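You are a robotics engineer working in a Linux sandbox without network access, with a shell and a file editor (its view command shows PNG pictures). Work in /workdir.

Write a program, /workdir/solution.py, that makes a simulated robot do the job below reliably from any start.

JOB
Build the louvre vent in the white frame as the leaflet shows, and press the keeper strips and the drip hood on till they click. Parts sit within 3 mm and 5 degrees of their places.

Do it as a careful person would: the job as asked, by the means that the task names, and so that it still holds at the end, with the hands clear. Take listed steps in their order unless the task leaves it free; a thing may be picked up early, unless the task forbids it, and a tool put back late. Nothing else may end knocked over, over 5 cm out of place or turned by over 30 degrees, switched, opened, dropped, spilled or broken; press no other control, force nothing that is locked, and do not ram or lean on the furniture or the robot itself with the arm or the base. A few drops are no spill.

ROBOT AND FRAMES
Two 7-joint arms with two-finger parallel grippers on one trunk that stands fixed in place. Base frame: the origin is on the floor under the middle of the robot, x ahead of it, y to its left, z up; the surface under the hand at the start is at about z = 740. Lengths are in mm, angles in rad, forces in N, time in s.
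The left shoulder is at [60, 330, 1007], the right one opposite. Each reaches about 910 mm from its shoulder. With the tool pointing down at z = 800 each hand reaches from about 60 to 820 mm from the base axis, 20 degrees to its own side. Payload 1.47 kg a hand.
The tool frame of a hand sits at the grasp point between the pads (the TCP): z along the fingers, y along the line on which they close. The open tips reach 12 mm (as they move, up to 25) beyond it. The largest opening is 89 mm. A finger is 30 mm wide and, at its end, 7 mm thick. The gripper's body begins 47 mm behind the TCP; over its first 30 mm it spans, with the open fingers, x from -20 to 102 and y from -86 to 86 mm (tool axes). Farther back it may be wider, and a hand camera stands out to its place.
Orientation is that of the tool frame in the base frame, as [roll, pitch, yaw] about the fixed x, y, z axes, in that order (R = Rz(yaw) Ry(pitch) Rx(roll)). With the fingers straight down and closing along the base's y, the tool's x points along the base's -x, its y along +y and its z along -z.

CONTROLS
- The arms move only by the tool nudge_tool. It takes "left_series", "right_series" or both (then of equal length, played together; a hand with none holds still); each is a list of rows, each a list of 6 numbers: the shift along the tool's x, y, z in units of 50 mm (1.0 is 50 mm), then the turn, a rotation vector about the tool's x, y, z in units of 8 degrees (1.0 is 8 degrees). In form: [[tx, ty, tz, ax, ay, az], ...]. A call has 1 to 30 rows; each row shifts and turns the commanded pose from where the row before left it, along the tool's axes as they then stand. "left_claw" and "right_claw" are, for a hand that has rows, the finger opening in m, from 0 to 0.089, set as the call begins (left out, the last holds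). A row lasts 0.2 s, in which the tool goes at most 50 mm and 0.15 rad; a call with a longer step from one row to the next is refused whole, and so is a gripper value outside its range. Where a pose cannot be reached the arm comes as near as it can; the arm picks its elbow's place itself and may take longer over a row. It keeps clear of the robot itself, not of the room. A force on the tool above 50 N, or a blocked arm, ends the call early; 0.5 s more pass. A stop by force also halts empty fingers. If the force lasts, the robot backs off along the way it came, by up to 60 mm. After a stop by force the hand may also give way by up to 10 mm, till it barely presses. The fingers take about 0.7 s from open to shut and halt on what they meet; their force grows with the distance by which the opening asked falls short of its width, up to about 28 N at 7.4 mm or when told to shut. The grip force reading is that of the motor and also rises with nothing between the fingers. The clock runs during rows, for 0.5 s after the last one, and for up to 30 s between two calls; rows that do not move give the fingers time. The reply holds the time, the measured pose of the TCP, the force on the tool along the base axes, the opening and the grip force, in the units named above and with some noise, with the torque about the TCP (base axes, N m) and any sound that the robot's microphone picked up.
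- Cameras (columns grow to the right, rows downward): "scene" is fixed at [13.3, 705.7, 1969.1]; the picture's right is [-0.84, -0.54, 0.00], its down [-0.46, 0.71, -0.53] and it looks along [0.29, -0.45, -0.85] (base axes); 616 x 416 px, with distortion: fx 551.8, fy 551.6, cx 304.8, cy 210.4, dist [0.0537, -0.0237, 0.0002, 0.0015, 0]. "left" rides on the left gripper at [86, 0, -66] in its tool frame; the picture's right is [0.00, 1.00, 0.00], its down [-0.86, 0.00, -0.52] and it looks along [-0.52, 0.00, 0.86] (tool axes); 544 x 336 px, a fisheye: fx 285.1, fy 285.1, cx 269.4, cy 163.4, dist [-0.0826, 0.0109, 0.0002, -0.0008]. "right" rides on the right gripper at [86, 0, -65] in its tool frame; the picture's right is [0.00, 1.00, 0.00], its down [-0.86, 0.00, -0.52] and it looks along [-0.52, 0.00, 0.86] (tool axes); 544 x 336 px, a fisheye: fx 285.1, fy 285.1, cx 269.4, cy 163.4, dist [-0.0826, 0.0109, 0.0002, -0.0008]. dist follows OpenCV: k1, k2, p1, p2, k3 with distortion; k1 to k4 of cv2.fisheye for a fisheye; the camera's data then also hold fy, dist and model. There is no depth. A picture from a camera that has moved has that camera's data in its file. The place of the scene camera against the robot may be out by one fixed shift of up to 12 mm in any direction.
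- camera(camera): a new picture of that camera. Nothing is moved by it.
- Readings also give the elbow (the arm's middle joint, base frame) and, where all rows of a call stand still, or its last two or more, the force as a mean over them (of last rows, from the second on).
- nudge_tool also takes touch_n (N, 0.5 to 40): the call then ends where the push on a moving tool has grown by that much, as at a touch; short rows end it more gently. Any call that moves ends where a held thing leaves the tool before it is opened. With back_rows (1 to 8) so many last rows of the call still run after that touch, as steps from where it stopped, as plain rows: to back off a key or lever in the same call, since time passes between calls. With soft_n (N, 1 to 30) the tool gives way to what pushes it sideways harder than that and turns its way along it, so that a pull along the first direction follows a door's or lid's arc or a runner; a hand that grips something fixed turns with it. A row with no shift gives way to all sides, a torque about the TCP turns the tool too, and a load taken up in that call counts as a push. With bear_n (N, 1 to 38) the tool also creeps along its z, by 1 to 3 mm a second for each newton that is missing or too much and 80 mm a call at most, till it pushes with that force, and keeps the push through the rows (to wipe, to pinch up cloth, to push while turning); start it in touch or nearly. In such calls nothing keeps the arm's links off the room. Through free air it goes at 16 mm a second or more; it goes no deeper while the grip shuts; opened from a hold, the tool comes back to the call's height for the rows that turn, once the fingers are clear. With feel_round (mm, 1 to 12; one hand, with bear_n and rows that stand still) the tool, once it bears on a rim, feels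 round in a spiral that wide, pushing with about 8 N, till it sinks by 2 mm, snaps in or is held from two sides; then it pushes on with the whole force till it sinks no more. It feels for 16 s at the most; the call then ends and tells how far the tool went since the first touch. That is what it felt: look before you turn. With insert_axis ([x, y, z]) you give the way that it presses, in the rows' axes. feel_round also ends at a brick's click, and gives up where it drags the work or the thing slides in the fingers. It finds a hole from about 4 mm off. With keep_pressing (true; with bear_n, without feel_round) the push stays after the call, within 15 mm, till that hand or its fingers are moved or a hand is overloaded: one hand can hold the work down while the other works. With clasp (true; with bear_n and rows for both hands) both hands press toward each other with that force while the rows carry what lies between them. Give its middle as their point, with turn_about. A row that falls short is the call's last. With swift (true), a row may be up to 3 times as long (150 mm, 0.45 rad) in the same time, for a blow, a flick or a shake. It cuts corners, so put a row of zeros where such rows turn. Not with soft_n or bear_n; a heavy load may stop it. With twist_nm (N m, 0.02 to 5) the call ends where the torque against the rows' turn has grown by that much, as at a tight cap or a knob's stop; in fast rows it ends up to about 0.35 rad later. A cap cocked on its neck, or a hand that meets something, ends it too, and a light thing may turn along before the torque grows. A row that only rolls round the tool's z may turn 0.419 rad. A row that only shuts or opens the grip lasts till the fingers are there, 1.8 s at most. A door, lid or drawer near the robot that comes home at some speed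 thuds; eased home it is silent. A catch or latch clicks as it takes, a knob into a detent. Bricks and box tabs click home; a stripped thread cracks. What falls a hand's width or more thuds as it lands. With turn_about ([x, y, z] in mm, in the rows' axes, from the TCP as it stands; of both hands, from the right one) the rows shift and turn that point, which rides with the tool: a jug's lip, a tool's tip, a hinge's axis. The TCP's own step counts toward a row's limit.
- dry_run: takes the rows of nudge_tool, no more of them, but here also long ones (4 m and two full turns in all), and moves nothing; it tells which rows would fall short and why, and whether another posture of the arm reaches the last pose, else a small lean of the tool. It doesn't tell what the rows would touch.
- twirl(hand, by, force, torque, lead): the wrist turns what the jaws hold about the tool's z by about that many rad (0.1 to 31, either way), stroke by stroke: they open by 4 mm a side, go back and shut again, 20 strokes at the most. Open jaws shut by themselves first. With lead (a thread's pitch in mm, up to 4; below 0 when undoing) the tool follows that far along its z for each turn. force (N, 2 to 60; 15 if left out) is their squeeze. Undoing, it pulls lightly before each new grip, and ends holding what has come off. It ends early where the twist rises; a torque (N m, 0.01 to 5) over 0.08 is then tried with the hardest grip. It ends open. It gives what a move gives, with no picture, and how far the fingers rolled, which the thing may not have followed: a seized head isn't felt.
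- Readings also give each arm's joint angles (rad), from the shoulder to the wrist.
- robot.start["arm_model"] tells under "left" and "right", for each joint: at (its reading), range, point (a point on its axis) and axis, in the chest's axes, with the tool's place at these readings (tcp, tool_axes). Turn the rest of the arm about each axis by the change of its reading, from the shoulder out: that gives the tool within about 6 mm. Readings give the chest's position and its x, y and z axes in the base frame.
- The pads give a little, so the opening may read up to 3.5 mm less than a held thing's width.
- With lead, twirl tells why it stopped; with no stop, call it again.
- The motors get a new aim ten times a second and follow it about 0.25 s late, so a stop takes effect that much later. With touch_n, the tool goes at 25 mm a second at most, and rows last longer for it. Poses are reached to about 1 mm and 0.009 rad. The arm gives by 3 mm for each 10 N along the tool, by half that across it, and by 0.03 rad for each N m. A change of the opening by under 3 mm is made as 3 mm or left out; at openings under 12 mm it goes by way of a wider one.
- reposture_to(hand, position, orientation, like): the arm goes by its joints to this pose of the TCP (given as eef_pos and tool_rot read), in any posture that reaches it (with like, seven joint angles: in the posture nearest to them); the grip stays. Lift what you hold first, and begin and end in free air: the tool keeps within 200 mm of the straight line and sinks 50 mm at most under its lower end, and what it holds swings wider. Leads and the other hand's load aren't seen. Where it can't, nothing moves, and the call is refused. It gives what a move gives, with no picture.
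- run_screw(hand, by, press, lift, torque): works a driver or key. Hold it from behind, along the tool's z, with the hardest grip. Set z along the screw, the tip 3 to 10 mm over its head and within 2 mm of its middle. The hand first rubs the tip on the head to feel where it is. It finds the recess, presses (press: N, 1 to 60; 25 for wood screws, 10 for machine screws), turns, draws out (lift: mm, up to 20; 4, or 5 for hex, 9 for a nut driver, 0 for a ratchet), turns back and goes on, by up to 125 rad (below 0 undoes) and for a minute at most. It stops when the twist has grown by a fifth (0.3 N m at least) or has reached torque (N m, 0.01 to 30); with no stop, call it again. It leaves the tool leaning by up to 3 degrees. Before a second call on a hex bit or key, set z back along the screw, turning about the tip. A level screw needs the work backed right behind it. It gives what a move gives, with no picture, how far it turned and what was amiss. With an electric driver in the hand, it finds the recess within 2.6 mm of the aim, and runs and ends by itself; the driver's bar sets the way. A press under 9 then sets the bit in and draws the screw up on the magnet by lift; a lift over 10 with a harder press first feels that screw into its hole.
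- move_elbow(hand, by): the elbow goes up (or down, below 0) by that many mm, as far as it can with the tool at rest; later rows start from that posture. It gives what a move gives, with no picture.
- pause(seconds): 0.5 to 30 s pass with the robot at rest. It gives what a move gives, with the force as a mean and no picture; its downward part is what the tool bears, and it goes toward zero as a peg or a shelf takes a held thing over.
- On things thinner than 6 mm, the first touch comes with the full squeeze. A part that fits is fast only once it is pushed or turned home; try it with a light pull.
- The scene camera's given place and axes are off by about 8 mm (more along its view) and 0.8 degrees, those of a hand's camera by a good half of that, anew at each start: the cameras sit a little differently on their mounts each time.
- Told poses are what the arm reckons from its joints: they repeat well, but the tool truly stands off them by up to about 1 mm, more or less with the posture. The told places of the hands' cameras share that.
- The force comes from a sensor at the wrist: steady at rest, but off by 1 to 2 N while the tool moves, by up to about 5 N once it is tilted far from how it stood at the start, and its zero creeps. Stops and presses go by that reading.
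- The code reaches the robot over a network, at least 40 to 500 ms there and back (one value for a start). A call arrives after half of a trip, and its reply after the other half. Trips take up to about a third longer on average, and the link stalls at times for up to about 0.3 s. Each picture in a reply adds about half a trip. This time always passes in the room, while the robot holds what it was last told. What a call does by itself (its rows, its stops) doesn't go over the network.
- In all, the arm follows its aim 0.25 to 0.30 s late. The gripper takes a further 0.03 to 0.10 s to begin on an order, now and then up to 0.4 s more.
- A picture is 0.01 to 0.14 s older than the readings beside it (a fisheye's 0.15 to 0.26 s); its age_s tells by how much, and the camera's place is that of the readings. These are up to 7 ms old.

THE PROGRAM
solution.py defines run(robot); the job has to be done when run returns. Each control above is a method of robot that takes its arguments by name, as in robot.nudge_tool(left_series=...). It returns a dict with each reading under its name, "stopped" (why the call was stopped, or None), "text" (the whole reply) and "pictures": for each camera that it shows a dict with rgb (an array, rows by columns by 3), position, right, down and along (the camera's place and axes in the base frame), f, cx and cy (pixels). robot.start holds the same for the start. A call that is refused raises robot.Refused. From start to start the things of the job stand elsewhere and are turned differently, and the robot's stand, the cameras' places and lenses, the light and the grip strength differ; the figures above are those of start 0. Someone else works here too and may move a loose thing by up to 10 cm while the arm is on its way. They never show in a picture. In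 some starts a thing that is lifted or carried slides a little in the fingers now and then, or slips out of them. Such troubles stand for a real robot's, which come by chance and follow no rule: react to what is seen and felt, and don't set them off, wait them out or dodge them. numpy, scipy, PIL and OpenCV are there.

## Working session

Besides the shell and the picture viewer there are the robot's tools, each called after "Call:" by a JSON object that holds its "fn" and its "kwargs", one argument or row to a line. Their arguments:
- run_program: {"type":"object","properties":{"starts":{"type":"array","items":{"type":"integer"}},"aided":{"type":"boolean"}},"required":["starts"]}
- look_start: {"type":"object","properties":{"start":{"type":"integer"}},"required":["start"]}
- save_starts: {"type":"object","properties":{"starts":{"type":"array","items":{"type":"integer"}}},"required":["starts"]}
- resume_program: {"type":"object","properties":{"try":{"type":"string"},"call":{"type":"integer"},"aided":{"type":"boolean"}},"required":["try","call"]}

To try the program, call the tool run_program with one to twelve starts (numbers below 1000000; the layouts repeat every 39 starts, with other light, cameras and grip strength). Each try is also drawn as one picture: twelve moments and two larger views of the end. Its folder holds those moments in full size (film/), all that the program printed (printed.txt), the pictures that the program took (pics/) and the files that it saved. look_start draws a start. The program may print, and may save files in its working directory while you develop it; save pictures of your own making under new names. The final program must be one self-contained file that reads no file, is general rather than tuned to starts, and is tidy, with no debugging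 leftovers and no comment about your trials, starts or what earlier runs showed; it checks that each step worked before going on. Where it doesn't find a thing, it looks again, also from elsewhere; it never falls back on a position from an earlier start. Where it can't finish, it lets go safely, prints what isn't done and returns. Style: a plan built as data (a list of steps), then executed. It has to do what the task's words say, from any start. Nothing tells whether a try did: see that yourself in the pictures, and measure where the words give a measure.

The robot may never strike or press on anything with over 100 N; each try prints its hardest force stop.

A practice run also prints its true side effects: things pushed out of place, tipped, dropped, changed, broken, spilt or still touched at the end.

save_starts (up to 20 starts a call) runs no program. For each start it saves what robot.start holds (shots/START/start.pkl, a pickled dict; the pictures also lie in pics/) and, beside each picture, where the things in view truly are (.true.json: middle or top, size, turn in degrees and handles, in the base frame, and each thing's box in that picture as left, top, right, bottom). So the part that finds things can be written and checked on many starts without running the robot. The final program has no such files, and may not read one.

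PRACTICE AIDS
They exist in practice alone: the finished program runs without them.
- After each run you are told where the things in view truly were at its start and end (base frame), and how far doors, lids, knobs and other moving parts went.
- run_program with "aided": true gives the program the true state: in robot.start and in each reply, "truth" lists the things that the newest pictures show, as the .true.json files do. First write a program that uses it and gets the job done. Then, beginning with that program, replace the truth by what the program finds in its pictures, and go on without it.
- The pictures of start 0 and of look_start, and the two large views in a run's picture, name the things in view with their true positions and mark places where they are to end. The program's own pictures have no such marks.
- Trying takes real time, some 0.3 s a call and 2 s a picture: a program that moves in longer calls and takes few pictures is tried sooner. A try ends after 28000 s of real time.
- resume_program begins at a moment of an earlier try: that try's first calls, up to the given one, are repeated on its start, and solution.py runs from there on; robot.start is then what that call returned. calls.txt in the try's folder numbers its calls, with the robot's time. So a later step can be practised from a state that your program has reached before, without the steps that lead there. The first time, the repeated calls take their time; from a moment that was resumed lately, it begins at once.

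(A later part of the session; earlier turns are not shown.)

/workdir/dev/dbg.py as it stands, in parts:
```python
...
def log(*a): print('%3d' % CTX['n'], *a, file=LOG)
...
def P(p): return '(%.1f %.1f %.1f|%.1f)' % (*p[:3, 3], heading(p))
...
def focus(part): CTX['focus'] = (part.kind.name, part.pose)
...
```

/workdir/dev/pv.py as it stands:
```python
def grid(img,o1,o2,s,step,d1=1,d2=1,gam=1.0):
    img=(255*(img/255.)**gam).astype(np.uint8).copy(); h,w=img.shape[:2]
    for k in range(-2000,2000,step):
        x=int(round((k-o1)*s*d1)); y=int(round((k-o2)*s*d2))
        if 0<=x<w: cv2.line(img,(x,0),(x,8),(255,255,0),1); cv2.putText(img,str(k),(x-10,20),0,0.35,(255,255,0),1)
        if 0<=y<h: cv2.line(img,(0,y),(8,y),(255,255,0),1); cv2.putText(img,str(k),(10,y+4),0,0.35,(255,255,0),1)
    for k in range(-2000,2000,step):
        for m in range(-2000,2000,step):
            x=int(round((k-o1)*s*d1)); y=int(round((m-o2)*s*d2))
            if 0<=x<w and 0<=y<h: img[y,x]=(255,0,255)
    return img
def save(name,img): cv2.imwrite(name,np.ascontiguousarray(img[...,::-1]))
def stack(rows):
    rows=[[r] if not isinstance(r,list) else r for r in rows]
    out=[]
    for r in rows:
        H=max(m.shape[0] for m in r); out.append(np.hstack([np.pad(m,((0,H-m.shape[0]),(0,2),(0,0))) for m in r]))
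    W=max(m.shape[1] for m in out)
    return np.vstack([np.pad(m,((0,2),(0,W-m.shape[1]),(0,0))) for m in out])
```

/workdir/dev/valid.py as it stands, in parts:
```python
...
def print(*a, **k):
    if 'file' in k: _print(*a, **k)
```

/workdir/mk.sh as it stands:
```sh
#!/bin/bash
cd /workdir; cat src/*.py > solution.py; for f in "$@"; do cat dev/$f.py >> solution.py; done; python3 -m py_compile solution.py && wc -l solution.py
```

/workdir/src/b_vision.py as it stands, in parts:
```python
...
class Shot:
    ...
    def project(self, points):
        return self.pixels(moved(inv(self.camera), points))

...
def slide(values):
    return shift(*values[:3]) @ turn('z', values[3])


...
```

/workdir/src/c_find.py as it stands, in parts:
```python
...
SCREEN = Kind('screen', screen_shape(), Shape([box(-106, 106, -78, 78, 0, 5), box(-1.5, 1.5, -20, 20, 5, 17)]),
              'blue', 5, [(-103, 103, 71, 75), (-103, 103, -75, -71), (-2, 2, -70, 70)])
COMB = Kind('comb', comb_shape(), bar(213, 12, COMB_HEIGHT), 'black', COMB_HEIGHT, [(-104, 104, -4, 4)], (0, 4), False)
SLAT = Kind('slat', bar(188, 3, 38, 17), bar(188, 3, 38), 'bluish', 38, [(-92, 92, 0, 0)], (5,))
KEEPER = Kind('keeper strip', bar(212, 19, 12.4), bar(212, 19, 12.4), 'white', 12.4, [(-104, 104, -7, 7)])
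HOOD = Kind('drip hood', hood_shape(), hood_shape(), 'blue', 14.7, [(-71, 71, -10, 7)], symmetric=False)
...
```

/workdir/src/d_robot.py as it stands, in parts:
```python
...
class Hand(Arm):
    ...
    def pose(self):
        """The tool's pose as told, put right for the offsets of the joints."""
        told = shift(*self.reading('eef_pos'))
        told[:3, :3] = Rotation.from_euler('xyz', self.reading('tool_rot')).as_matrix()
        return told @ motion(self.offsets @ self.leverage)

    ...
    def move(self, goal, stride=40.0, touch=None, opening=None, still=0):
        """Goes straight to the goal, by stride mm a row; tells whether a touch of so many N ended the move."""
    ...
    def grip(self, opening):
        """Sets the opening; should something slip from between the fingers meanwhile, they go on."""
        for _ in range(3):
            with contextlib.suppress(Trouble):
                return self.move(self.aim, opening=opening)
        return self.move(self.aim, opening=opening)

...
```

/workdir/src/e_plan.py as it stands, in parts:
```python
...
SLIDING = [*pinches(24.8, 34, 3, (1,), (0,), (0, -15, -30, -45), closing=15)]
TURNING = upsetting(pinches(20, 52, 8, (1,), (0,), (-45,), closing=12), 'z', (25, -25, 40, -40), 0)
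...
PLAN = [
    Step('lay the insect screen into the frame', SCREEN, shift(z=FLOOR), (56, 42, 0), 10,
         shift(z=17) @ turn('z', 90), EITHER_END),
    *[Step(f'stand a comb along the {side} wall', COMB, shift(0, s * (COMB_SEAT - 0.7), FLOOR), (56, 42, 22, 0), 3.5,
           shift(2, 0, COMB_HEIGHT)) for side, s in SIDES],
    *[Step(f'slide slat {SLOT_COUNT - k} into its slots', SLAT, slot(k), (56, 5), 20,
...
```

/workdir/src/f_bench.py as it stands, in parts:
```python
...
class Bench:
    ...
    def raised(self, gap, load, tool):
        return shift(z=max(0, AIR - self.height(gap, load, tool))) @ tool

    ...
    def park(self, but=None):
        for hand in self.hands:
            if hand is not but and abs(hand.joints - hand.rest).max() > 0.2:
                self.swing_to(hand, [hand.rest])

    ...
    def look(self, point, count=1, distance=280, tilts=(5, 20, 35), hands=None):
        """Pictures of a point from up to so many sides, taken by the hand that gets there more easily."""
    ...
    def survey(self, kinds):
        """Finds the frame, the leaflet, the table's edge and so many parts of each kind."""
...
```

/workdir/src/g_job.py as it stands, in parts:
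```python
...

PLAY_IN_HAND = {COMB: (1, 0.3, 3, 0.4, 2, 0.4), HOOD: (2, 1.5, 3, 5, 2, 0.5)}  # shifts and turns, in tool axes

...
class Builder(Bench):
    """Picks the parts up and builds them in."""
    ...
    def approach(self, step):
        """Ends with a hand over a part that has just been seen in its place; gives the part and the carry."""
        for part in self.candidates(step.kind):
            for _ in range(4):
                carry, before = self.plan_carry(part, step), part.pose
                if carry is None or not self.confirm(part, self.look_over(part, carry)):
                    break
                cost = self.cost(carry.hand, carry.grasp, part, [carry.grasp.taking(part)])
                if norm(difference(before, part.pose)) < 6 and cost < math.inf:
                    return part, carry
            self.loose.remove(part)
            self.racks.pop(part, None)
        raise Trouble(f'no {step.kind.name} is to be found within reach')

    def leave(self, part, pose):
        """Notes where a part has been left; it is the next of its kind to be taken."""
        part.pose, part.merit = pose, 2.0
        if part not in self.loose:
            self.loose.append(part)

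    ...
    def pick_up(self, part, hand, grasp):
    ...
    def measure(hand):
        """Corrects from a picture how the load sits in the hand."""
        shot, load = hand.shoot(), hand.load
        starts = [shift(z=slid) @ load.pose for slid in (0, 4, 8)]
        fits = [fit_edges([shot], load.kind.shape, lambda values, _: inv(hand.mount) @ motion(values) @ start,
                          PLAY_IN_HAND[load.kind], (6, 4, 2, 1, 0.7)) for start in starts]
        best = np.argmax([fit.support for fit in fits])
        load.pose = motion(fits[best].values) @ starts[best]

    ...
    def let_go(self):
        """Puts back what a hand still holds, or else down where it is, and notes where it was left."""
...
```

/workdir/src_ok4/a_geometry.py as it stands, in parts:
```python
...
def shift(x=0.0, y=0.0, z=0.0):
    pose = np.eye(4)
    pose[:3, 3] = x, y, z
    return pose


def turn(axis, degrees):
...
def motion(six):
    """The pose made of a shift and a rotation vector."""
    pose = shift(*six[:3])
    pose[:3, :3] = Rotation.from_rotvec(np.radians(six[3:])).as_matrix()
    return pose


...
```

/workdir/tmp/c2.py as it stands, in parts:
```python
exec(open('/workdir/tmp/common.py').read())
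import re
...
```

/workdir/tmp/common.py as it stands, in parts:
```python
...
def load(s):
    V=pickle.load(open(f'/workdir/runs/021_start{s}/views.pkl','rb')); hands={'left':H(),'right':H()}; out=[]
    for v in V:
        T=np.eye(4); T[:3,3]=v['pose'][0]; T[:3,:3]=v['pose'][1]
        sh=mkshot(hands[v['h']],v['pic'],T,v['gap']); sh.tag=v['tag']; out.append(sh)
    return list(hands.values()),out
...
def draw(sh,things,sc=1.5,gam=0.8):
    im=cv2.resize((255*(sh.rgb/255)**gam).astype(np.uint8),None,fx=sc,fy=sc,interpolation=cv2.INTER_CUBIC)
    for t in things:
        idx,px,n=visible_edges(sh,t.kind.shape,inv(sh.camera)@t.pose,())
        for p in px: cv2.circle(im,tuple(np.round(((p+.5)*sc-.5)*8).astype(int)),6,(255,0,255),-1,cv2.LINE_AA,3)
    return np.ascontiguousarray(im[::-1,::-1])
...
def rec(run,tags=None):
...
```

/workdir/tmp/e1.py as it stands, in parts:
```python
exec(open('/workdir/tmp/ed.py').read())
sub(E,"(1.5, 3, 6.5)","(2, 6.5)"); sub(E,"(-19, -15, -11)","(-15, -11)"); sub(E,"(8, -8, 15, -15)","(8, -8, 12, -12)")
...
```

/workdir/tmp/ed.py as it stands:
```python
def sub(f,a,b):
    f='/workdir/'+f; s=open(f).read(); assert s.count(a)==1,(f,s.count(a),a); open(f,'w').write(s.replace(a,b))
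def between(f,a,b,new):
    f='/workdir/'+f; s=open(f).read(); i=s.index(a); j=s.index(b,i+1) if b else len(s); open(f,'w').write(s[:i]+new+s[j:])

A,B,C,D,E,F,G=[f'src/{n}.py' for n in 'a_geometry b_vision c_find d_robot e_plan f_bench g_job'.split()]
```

```bash
cd /workdir; cat > tmp/e.py <<'E'
exec(open('/workdir/tmp/ed.py').read())
sub(G,"PLAY_IN_HAND = {COMB: (1, 0.3, 3, 0.4, 2, 0.4), HOOD: (2, 1.5, 3, 5, 2, 0.5)}  # shifts and turns, in tool axes",
"PLAY_IN_HAND = {COMB: (1, 0.3, 3, 0.4, 2, 0.4), HOOD: (0.05, 1.5, 3, 5, 2, 0.5)}  # shifts and turns, in the part's axes")
sub(G,"starts = [shift(z=slid) @ load.pose for slid in (0, 4, 8)]","starts = [load.pose @ shift(z=-slid) for slid in (0, 4, 8)]")
sub(G,"inv(hand.mount) @ motion(values) @ start,","inv(hand.mount) @ start @ motion(values),")
sub(G,"load.pose = motion(fits[best].values) @ starts[best]","load.pose = starts[best] @ motion(fits[best].values)")
sub(G,"""            self.racks.pop(part, None)
""","""            if part.merit < SURE:
                self.racks.pop(part, None)
""")
sub(G,"part.pose, part.merit = pose, 2.0","part.pose, part.merit = pose, SURE")
sub(G,"PLAY_IN_HAND = ","SURE = 2.0  # the merit of a part that has been in a hand\nPLAY_IN_HAND = ")
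E
python3 tmp/e.py; cat > dev/drops.py <<'E'

# ---- deliberate drops: pictures for the search of fallen parts
def _run(robot):
    b = Builder(robot)
    b.survey({SCREEN: 1, COMB: 2, KEEPER: 2, HOOD: 1, SLAT: 7})
    rng = np.random.default_rng(int(b.frame.pose[0, 3] * 1000)); truths = []
    for i in (3, 10, 1, 0, 11, 4, 2, 12, 5):
        step = PLAN[i]; log('==', step.task)
        try:
            for _ in range(4):
                part, carry = b.approach(step)
                if carry.grasp not in SLIDING + TURNING: break
                b.slide(part, carry.hand, carry.grasp, carry.track)
            hand = carry.hand
            b.pick_up(part, hand, carry.grasp)
            f = rng.choice([0, rng.uniform(0, 0.3), rng.uniform(0.1, 0.6)]); roll = rng.choice([0, 25, -25, 45, -45]) * (1 if step.kind is not SCREEN else 0.3)
            here = hand.aim @ hand.load.pose
            goal = shift(*(b.frame.pose - here)[:2, 3] * f) @ shift(60 * (step.kind is HOOD)) @ here @ turn('z', 40 * f * rng.normal()) @ turn('x', roll) @ inv(hand.load.pose)
            hand.move(b.raised(hand.gap, hand.load, goal))
            at = hand.pose @ hand.load.pose
            hand.grip(60); hand.load, b.in_hand = None, None
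            CTX['focus'] = (step.kind.name, at); CTX['tag'] = 'drop%d' % len(truths)
            b.look(np.r_[at[:2, 3], b.table], 5)
            CTX['tag'] = ''
            truths.append(b.hands[0].readings.get('truth')); log('DROP', len(truths) - 1, step.kind.name, P(at), 'f %.2f roll %d' % (f, roll))
            pickle.dump(truths, open('truths.pkl', 'wb'))
        except Trouble: b.let_go()
    b.park()
E
./mk.sh dbg drops; export OMP_NUM_THREADS=1; cat > tmp/q.py <<'E'
exec(open('tmp/common.py').read())
ims=[]
for run,ns in (('045_start151',(390,417)),('045_start136',(465,468))):
  for sh in rec(run):
    if sh.n in ns:
        im=sh.rgb.astype(np.uint8)[::-1,::-1]; k=[t for t in [sh.focus]][0]; print(sh.n,k.pose[:3,3])
        ims.append(cv2.resize(im,None,fx=2.2,fy=2.2,interpolation=cv2.INTER_CUBIC)[330:720,:1000])
cv2.imwrite('tmp/a.png',np.vstack([ims[0][150:],ims[1],ims[3]])[...,::-1])
E
python3 tmp/q.py
```

```text
1597 solution.py
390 [709.18 230.66 739.74]
417 [775.23 223.68 739.74]
465 [797.84 290.74 739.87]
468 [794.48 294.84 739.87]
```

View /workdir/tmp/a.png

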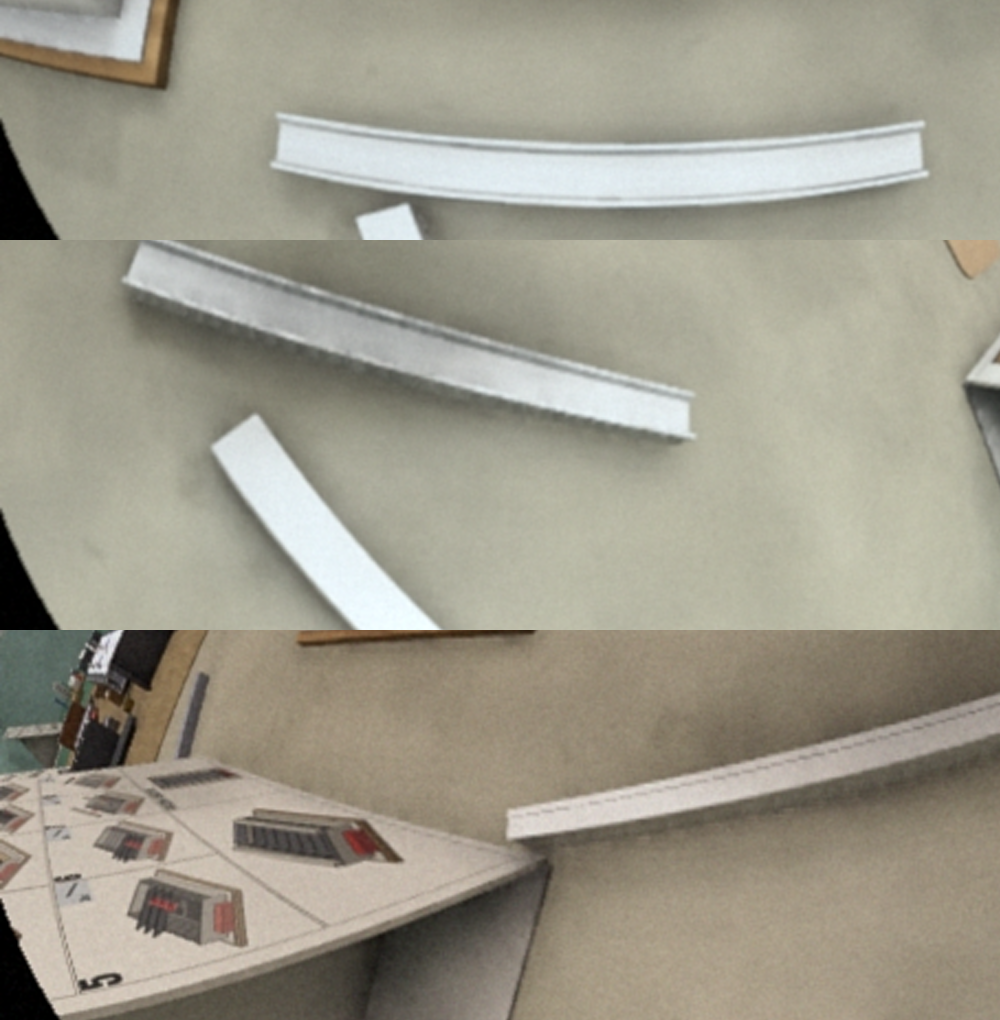

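Call:
{"fn": "run_program", "kwargs": {
  "starts": [3,4,9,21,22,26],
  "aided": true
}}

```text
start 3: the program ran to its end; ended at 801 s after 381 calls; force stops 0; side effects: lv comb2 was dropped, not set down; lv slat3 was dropped, not set down; lv screen was dropped, not set down; picture: runs/046_start3/film.png
truly, at the start (base frame, mm): insect screen middle [468.0, -431.0, 748.0], turned -168.0 degrees; black slat comb middle [481.0, -176.0, 767.0], turned -90.0 degrees; black slat comb middle [689.0, -276.0, 763.0], turned -100.0 degrees; louvre slat middle [381.0, 255.0, 764.0], turned -90.0 degrees; louvre slat middle [411.0, 255.0, 764.0], turned -90.0 degrees; louvre slat middle [441.0, 255.0, 764.0], turned -90.0 degrees; louvre slat middle [471.0, 255.0, 764.0], turned -90.0 degrees; louvre slat middle [501.0, 255.0, 764.0], turned -90.0 degrees; louvre slat middle [531.0, 255.0, 764.0], turned -90.0 degrees; louvre slat middle [561.0, 255.0, 764.0], turned -90.0 degrees; white keeper strip middle [634.0, 250.0, 746.0], turned 3.0 degrees; white keeper strip middle [768.0, 356.0, 746.0], turned 155.0 degrees; drip hood middle [801.0, -333.0, 747.0], turned 2.0 degrees; label middle [529.0, 515.0, 815.0], turned -90.0 degrees
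truly, at the end (base frame, mm): insect screen middle [373.0, -433.0, 748.0], turned -117.0 degrees; black slat comb middle [480.0, -176.0, 768.0], turned -90.0 degrees; black slat comb middle [661.0, -234.0, 763.0], turned -97.0 degrees; louvre slat middle [381.0, 255.0, 764.0], turned -90.0 degrees; louvre slat middle [431.0, 188.0, 762.0], turned -77.0 degrees; louvre slat middle [456.0, 255.0, 759.0], turned -90.0 degrees; louvre slat middle [489.0, 105.0, 773.0], turned -82.0 degrees; louvre slat middle [501.0, 255.0, 764.0], turned -90.0 degrees; louvre slat middle [531.0, 255.0, 764.0], turned -90.0 degrees; louvre slat middle [561.0, 255.0, 764.0], turned -90.0 degrees; white keeper strip middle [585.0, 148.0, 770.0], turned -16.0 degrees; white keeper strip middle [725.0, 284.0, 746.0], turned -44.0 degrees; drip hood middle [481.0, -148.0, 752.0], turned 2.0 degrees; label middle [529.0, 515.0, 815.0], turned -90.0 degrees; mailer right front ear middle [386.0, 720.0, 741.0], turned to -0.0 degrees (shut 90.0, open 0.0); mailer right inner wall middle [471.0, 647.0, 741.0], turned to 0.0 degrees (shut 90.0, open 0.0)
truly, parts that move: mailer right front ear turns from 90 (shut) to 0 (open) degrees: -0 at the start, -0 to -0 on the way, -0 at the end; mailer right inner wall turns from 90 (shut) to 0 (open) degrees: 0 at the start, 0 to 0 on the way, 0 at the end

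start 4: the program ran to its end; ended at 687 s after 332 calls; force stops 0; side effects: lv screen on the floor; picture: runs/046_start4/film.png
truly, at the start (base frame, mm): insect screen middle [453.0, -289.0, 748.0], turned -91.0 degrees; black slat comb middle [481.0, -126.0, 767.0], turned -90.0 degrees; black slat comb middle [344.0, 114.0, 763.0], turned -179.0 degrees; louvre slat middle [381.0, 305.0, 764.0], turned -90.0 degrees; louvre slat middle [411.0, 305.0, 764.0], turned -90.0 degrees; louvre slat middle [441.0, 305.0, 764.0], turned -90.0 degrees; louvre slat middle [471.0, 305.0, 764.0], turned -90.0 degrees; louvre slat middle [501.0, 305.0, 764.0], turned -90.0 degrees; louvre slat middle [531.0, 305.0, 764.0], turned -90.0 degrees; louvre slat middle [561.0, 305.0, 764.0], turned -90.0 degrees; white keeper strip middle [615.0, 315.0, 746.0], turned 4.0 degrees; white keeper strip middle [821.0, 305.0, 746.0], turned -144.0 degrees; drip hood middle [645.0, -194.0, 747.0], turned -91.0 degrees; label middle [529.0, 565.0, 815.0], turned -90.0 degrees; label feeder middle [567.0, 565.0, 777.0], turned -90.0 degrees; leaflet middle [843.0, -69.0, 873.0], turned -91.0 degrees
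truly, at the end (base frame, mm): insect screen middle [274.0, -169.0, 35.0], turned 72.0 degrees; black slat comb middle [501.0, -108.0, 760.0], turned -90.0 degrees; black slat comb middle [344.0, 107.0, 746.0], turned -171.0 degrees; louvre slat middle [381.0, 306.0, 764.0], turned -90.0 degrees; louvre slat middle [418.0, 302.0, 771.0], turned -90.0 degrees; louvre slat middle [441.0, 305.0, 764.0], turned -90.0 degrees; louvre slat middle [471.0, 305.0, 764.0], turned -90.0 degrees; louvre slat middle [501.0, 305.0, 764.0], turned -90.0 degrees; louvre slat middle [531.0, 305.0, 764.0], turned -90.0 degrees; louvre slat middle [561.0, 305.0, 764.0], turned -90.0 degrees; white keeper strip middle [615.0, 315.0, 746.0], turned 4.0 degrees; white keeper strip middle [744.0, 307.0, 746.0], turned -149.0 degrees; drip hood middle [422.0, -259.0, 752.0], turned -179.0 degrees; label middle [529.0, 565.0, 815.0], turned -90.0 degrees; mailer right inner wall middle [471.0, 697.0, 741.0], turned to 0.0 degrees (shut 90.0, open 0.0); label feeder middle [567.0, 565.0, 777.0], turned -90.0 degrees
truly, parts that move: mailer right inner wall turns from 90 (shut) to 0 (open) degrees: 0 at the start, 0 to 0 on the way, 0 at the end; mailer right lid wing turns from 90 (shut) to 0 (open) degrees: 0 at the start, 0 to 0 on the way, 0 at the end

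start 9: the program ran to its end; ended at 625 s after 351 calls; force stops 0; side effects: lv screen on the floor; picture: runs/046_start9/film.png
truly, at the start (base frame, mm): insect screen middle [487.0, -405.0, 748.0], turned -148.0 degrees; black slat comb middle [706.0, 92.0, 763.0], turned -177.0 degrees; black slat comb middle [481.0, -228.0, 767.0], turned -90.0 degrees; louvre slat middle [381.0, 255.0, 764.0], turned -90.0 degrees; louvre slat middle [411.0, 255.0, 764.0], turned -90.0 degrees; louvre slat middle [441.0, 255.0, 764.0], turned -90.0 degrees; louvre slat middle [471.0, 255.0, 764.0], turned -90.0 degrees; louvre slat middle [501.0, 255.0, 764.0], turned -90.0 degrees; louvre slat middle [531.0, 255.0, 764.0], turned -90.0 degrees; louvre slat middle [561.0, 255.0, 764.0], turned -90.0 degrees; white keeper strip middle [610.0, 272.0, 746.0], turned -6.0 degrees; white keeper strip middle [666.0, 329.0, 746.0], turned -179.0 degrees; drip hood middle [804.0, -321.0, 747.0], turned -141.0 degrees; label middle [529.0, 515.0, 815.0], turned -90.0 degrees
truly, at the end (base frame, mm): insect screen middle [-179.0, -285.0, 8.0], turned 74.0 degrees; black slat comb middle [757.0, 91.0, 746.0], turned -180.0 degrees; black slat comb middle [481.0, -228.0, 768.0], turned -90.0 degrees; louvre slat middle [381.0, 255.0, 764.0], turned -90.0 degrees; louvre slat middle [411.0, 255.0, 764.0], turned -90.0 degrees; louvre slat middle [445.0, 207.0, 762.0], turned -90.0 degrees; louvre slat middle [466.0, 182.0, 759.0], turned -94.0 degrees; louvre slat middle [507.0, 125.0, 783.0], turned -132.0 degrees; louvre slat middle [531.0, 255.0, 764.0], turned -90.0 degrees; louvre slat middle [562.0, 255.0, 764.0], turned -90.0 degrees; white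 keeper strip middle [610.0, 272.0, 746.0], turned -6.0 degrees; white keeper strip middle [647.0, 305.0, 746.0], turned -3.0 degrees; drip hood middle [392.0, -279.0, 744.0], turned -165.0 degrees; label middle [529.0, 515.0, 815.0], turned -90.0 degrees; mailer right front ear middle [387.0, 720.0, 741.0], turned to -0.0 degrees (shut 90.0, open 0.0); mailer right inner wall middle [471.0, 647.0, 741.0], turned to 0.0 degrees (shut 90.0, open 0.0)
truly, parts that move: mailer right front ear turns from 90 (shut) to 0 (open) degrees: -0 at the start, -0 to -0 on the way, -0 at the end; mailer right inner wall turns from 90 (shut) to 0 (open) degrees: 0 at the start, 0 to 0 on the way, 0 at the end; mailer right wall top turns from 90 (shut) to 0 (open) degrees: 0 at the start, 0 to 0 on the way, 0 at the end

start 21: the program ran to its end; ended at 638 s after 365 calls; force stops 0; side effects: none; picture: runs/046_start21/film.png
truly, at the start (base frame, mm): insect screen middle [479.0, -376.0, 748.0], turned -92.0 degrees; black slat comb middle [431.0, -126.0, 767.0], turned -90.0 degrees; black slat comb middle [431.0, -178.0, 767.0], turned -90.0 degrees; louvre slat middle [331.0, 305.0, 764.0], turned -90.0 degrees; louvre slat middle [361.0, 305.0, 764.0], turned -90.0 degrees; louvre slat middle [391.0, 305.0, 764.0], turned -90.0 degrees; louvre slat middle [421.0, 305.0, 764.0], turned -90.0 degrees; louvre slat middle [451.0, 305.0, 764.0], turned -90.0 degrees; louvre slat middle [481.0, 305.0, 764.0], turned -90.0 degrees; louvre slat middle [511.0, 305.0, 764.0], turned -90.0 degrees; white keeper strip middle [558.0, 332.0, 746.0], turned -179.0 degrees; white keeper strip middle [712.0, 367.0, 746.0], turned -114.0 degrees; drip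 hood middle [658.0, -301.0, 747.0], turned -70.0 degrees; label middle [479.0, 565.0, 815.0], turned -90.0 degrees; leaflet middle [811.0, 53.0, 873.0], turned -102.0 degrees
truly, at the end (base frame, mm): insect screen middle [394.0, -432.0, 748.0], turned -75.0 degrees; black slat comb middle [432.0, -91.0, 761.0], turned -92.0 degrees; black slat comb middle [444.0, -11.0, 775.0], turned 90.0 degrees; louvre slat middle [331.0, 305.0, 764.0], turned -90.0 degrees; louvre slat middle [433.0, 141.0, 781.0], turned -138.0 degrees; louvre slat middle [373.0, 299.0, 759.0], turned -93.0 degrees; louvre slat middle [413.0, 264.0, 759.0], turned -91.0 degrees; louvre slat middle [452.0, 305.0, 764.0], turned -90.0 degrees; louvre slat middle [480.0, 305.0, 764.0], turned -90.0 degrees; louvre slat middle [510.0, 305.0, 764.0], turned -90.0 degrees; white keeper strip middle [576.0, 271.0, 773.0], turned 0.0 degrees; white keeper strip middle [574.0, 186.0, 749.0], turned -101.0 degrees; drip hood middle [319.0, -298.0, 752.0], turned -6.0 degrees; label middle [479.0, 565.0, 815.0], turned -90.0 degrees; label feeder middle [517.0, 565.0, 777.0], turned -90.0 degrees; mailer right inner wall middle [421.0, 697.0, 741.0], turned to 0.0 degrees (shut 90.0, open 0.0)
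truly, parts that move: mailer right inner wall turns from 90 (shut) to 0 (open) degrees: 0 at the start, 0 to 0 on the way, 0 at the end

start 22: the program ran to its end; ended at 608 s after 365 calls; force stops 0; side effects: lv screen on the floor; lv keeper1 on the floor; picture: runs/046_start22/film.png
truly, at the start (base frame, mm): insect screen middle [531.0, -286.0, 748.0], turned -119.0 degrees; black slat comb middle [531.0, -26.0, 767.0], turned -90.0 degrees; black slat comb middle [531.0, -78.0, 767.0], turned -90.0 degrees; louvre slat middle [431.0, 405.0, 764.0], turned -90.0 degrees; louvre slat middle [461.0, 405.0, 764.0], turned -90.0 degrees; louvre slat middle [491.0, 405.0, 764.0], turned -90.0 degrees; louvre slat middle [521.0, 405.0, 764.0], turned -90.0 degrees; louvre slat middle [551.0, 405.0, 764.0], turned -90.0 degrees; louvre slat middle [581.0, 405.0, 764.0], turned -90.0 degrees; louvre slat middle [611.0, 405.0, 764.0], turned -90.0 degrees; white keeper strip middle [386.0, 514.0, 746.0], turned -2.0 degrees; white keeper strip middle [722.0, 334.0, 746.0], turned -166.0 degrees; drip hood middle [756.0, 42.0, 747.0], turned 79.0 degrees
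truly, at the end (base frame, mm): insect screen middle [192.0, -381.0, 8.0], turned 70.0 degrees; black slat comb middle [543.0, -9.0, 761.0], turned -90.0 degrees; black slat comb middle [510.0, -62.0, 762.0], turned -116.0 degrees; louvre slat middle [431.0, 405.0, 764.0], turned -90.0 degrees; louvre slat middle [459.0, 333.0, 767.0], turned -112.0 degrees; louvre slat middle [492.0, 405.0, 764.0], turned -90.0 degrees; louvre slat middle [521.0, 405.0, 764.0], turned -90.0 degrees; louvre slat middle [550.0, 406.0, 764.0], turned -90.0 degrees; louvre slat middle [587.0, 332.0, 759.0], turned -90.0 degrees; louvre slat middle [612.0, 405.0, 764.0], turned -90.0 degrees; white keeper strip middle [-39.0, 499.0, 6.0], turned 1.0 degrees; white keeper strip middle [709.0, 330.0, 746.0], turned -171.0 degrees; drip hood middle [519.0, -159.0, 747.0], turned -173.0 degrees; label middle [579.0, 665.0, 815.0], turned -90.0 degrees
truly, parts that move: mailer right inner wall turns from 90 (shut) to 0 (open) degrees: 0 at the start, 0 to 0 on the way, 0 at the end

start 26: the program ran to its end; ended at 631 s after 342 calls; force stops 0; side effects: lv screen on the floor; picture: runs/046_start26/film.png
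truly, at the start (base frame, mm): insect screen middle [450.0, -464.0, 748.0], turned 118.0 degrees; black slat comb middle [641.0, -220.0, 763.0], turned 0.0 degrees; black slat comb middle [431.0, -278.0, 767.0], turned -90.0 degrees; louvre slat middle [331.0, 205.0, 764.0], turned -90.0 degrees; louvre slat middle [361.0, 205.0, 764.0], turned -90.0 degrees; louvre slat middle [391.0, 205.0, 764.0], turned -90.0 degrees; louvre slat middle [421.0, 205.0, 764.0], turned -90.0 degrees; louvre slat middle [451.0, 205.0, 764.0], turned -90.0 degrees; louvre slat middle [481.0, 205.0, 764.0], turned -90.0 degrees; louvre slat middle [511.0, 205.0, 764.0], turned -90.0 degrees; white keeper strip middle [562.0, 199.0, 746.0], turned -8.0 degrees; white keeper strip middle [650.0, 93.0, 746.0], turned 175.0 degrees; drip hood middle [724.0, -384.0, 747.0], turned -14.0 degrees
truly, at the end (base frame, mm): insect screen middle [221.0, -391.0, 8.0], turned 138.0 degrees; black slat comb middle [669.0, -220.0, 746.0], turned 175.0 degrees; black slat comb middle [405.0, -269.0, 762.0], turned 36.0 degrees; louvre slat middle [330.0, 205.0, 764.0], turned -90.0 degrees; louvre slat middle [369.0, 109.0, 771.0], turned -79.0 degrees; louvre slat middle [435.0, 161.0, 770.0], turned -90.0 degrees; louvre slat middle [420.0, 205.0, 764.0], turned -90.0 degrees; louvre slat middle [452.0, 205.0, 764.0], turned -90.0 degrees; louvre slat middle [480.0, 205.0, 764.0], turned -90.0 degrees; louvre slat middle [512.0, 205.0, 764.0], turned -90.0 degrees; white keeper strip middle [476.0, 49.0, 782.0], turned 167.0 degrees; white keeper strip middle [679.0, 61.0, 746.0], turned -5.0 degrees; drip hood middle [401.0, -397.0, 747.0], turned -29.0 degrees; label middle [479.0, 465.0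, 815.0], turned -90.0 degrees; mailer right front ear middle [337.0, 670.0, 741.0], turned to -0.0 degrees (shut 90.0, open 0.0); mailer right inner wall middle [421.0, 597.0, 741.0], turned to 0.0 degrees (shut 90.0, open 0.0)
truly, parts that move: mailer right front ear turns from 90 (shut) to 0 (open) degrees: -0 at the start, -0 to -0 on the way, -0 at the end; mailer right inner wall turns from 90 (shut) to 0 (open) degrees: 0 at the start, 0 to 0 on the way, 0 at the end
```

```bash
cd /workdir; export OMP_NUM_THREADS=1; cat > tmp/dr.py <<'E'
exec(open('/workdir/tmp/common.py').read().replace('[abc]_',os.environ.get('PARTS','[a-f]_')))
NM={'screen':'insect screen','comb':'black slat comb','slat':'louvre slat','keeper strip':'white keeper strip','drip hood':'drip hood'}
def drops(s,run='046'):
    S=rec(f'{run}_start{s}'); T=pickle.load(open(f'/workdir/runs/{run}_start{s}/truths.pkl','rb')); out=[]
    for k,t in enumerate(T):
        shots=[x for x in S if x.tag=='drop%d'%k]
        if shots: out.append((f'{s}.{k}',shots,[u for u in t or [] if u['name']==NM[shots[0].focus.kind.name]]))
    return out
def crop(sh,p,things=(),w=330,h=250,sc=1.0):
    im=draw(sh,things,sc); c=(np.array(sh.rgb.shape[1::-1])-sh.project(p))*sc
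    x=int(np.clip(c[0]-w/2,0,im.shape[1]-w)); y=int(np.clip(c[1]-h/2,0,im.shape[0]-h)); return im[y:y+h,x:x+w].copy()
def sheet(ims,cols=5):
    ims=ims+[ims[0]*0]*(-len(ims)%cols); cv2.imwrite('/workdir/tmp/a.png',np.vstack([np.hstack(ims[i:i+cols]) for i in range(0,len(ims),cols)])[...,::-1])
def label(im,t): cv2.putText(im,t,(3,14),0,0.5,(255,255,0),1,cv2.LINE_AA); return im
E
cat > tmp/q.py <<'E'
exec(open('tmp/dr.py').read())
ims=[]
for s in (3,21,22):
    for name,shots,tr in drops(s):
        f=shots[0].focus; sh=shots[len(shots)//2]
        ims.append(label(crop(sh,np.r_[f.pose[:2,3],750],w=300,h=240),name+' '+f.kind.name+' %d'%len(shots)))
print(tr[0]); sheet(ims)
E
python3 tmp/q.py
```

```text
Traceback (most recent call last):
  File "/workdir/tmp/q.py", line 1, in <module>
    exec(open('tmp/dr.py').read())
    ~~~~^^^^^^^^^^^^^^^^^^^^^^^^^^
  File "<string>", line 1, in <module>
NameError: name 'os' is not defined. Did you forget to import 'os'?
```

View /workdir/tmp/a.png

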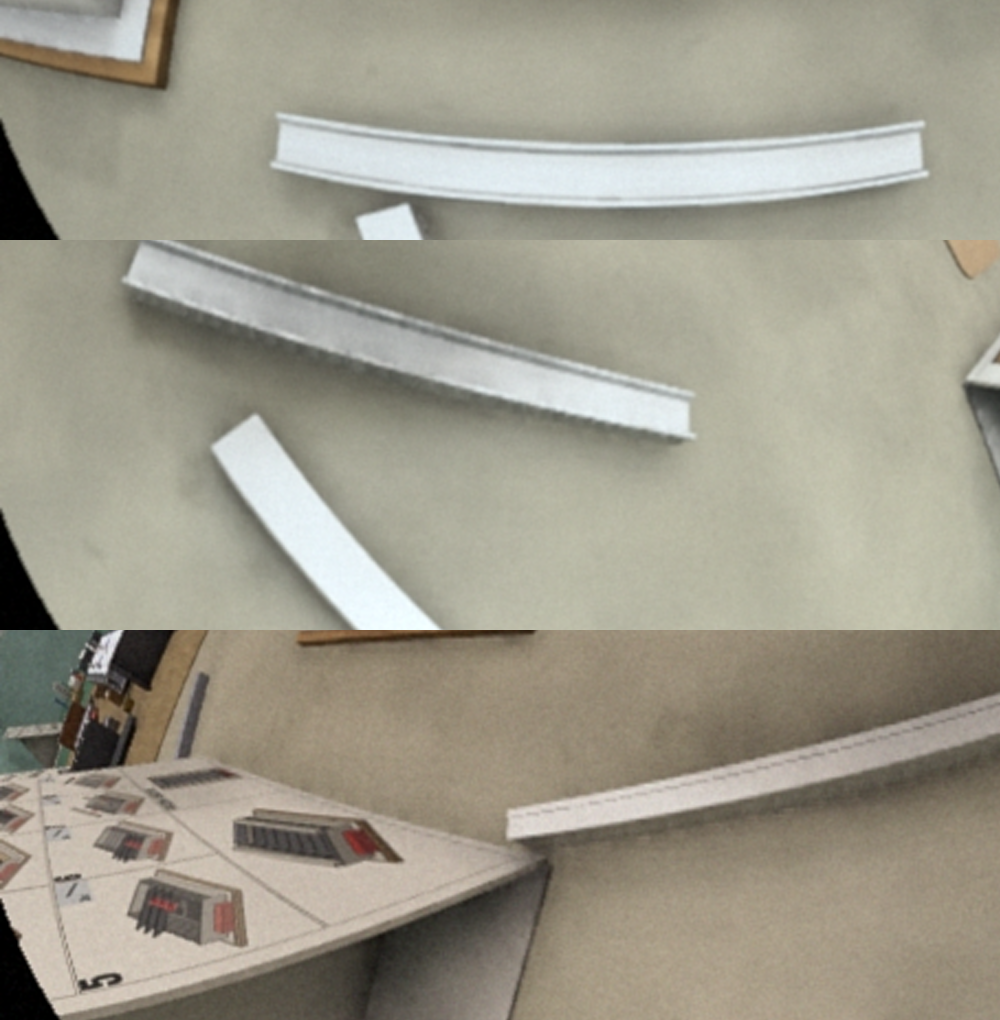

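```bash
cd /workdir; export OMP_NUM_THREADS=1; sed -i '1i import os' tmp/dr.py; python3 tmp/q.py
```

```text
{'name': 'louvre slat', 'centre': [431.0, 405.0, 764.0], 'size': [188.0, 3.0, 38.0], 'yaw': -90.0, 'tilt': 0, 'foot_top_z': [745.0, 783.0]}
```

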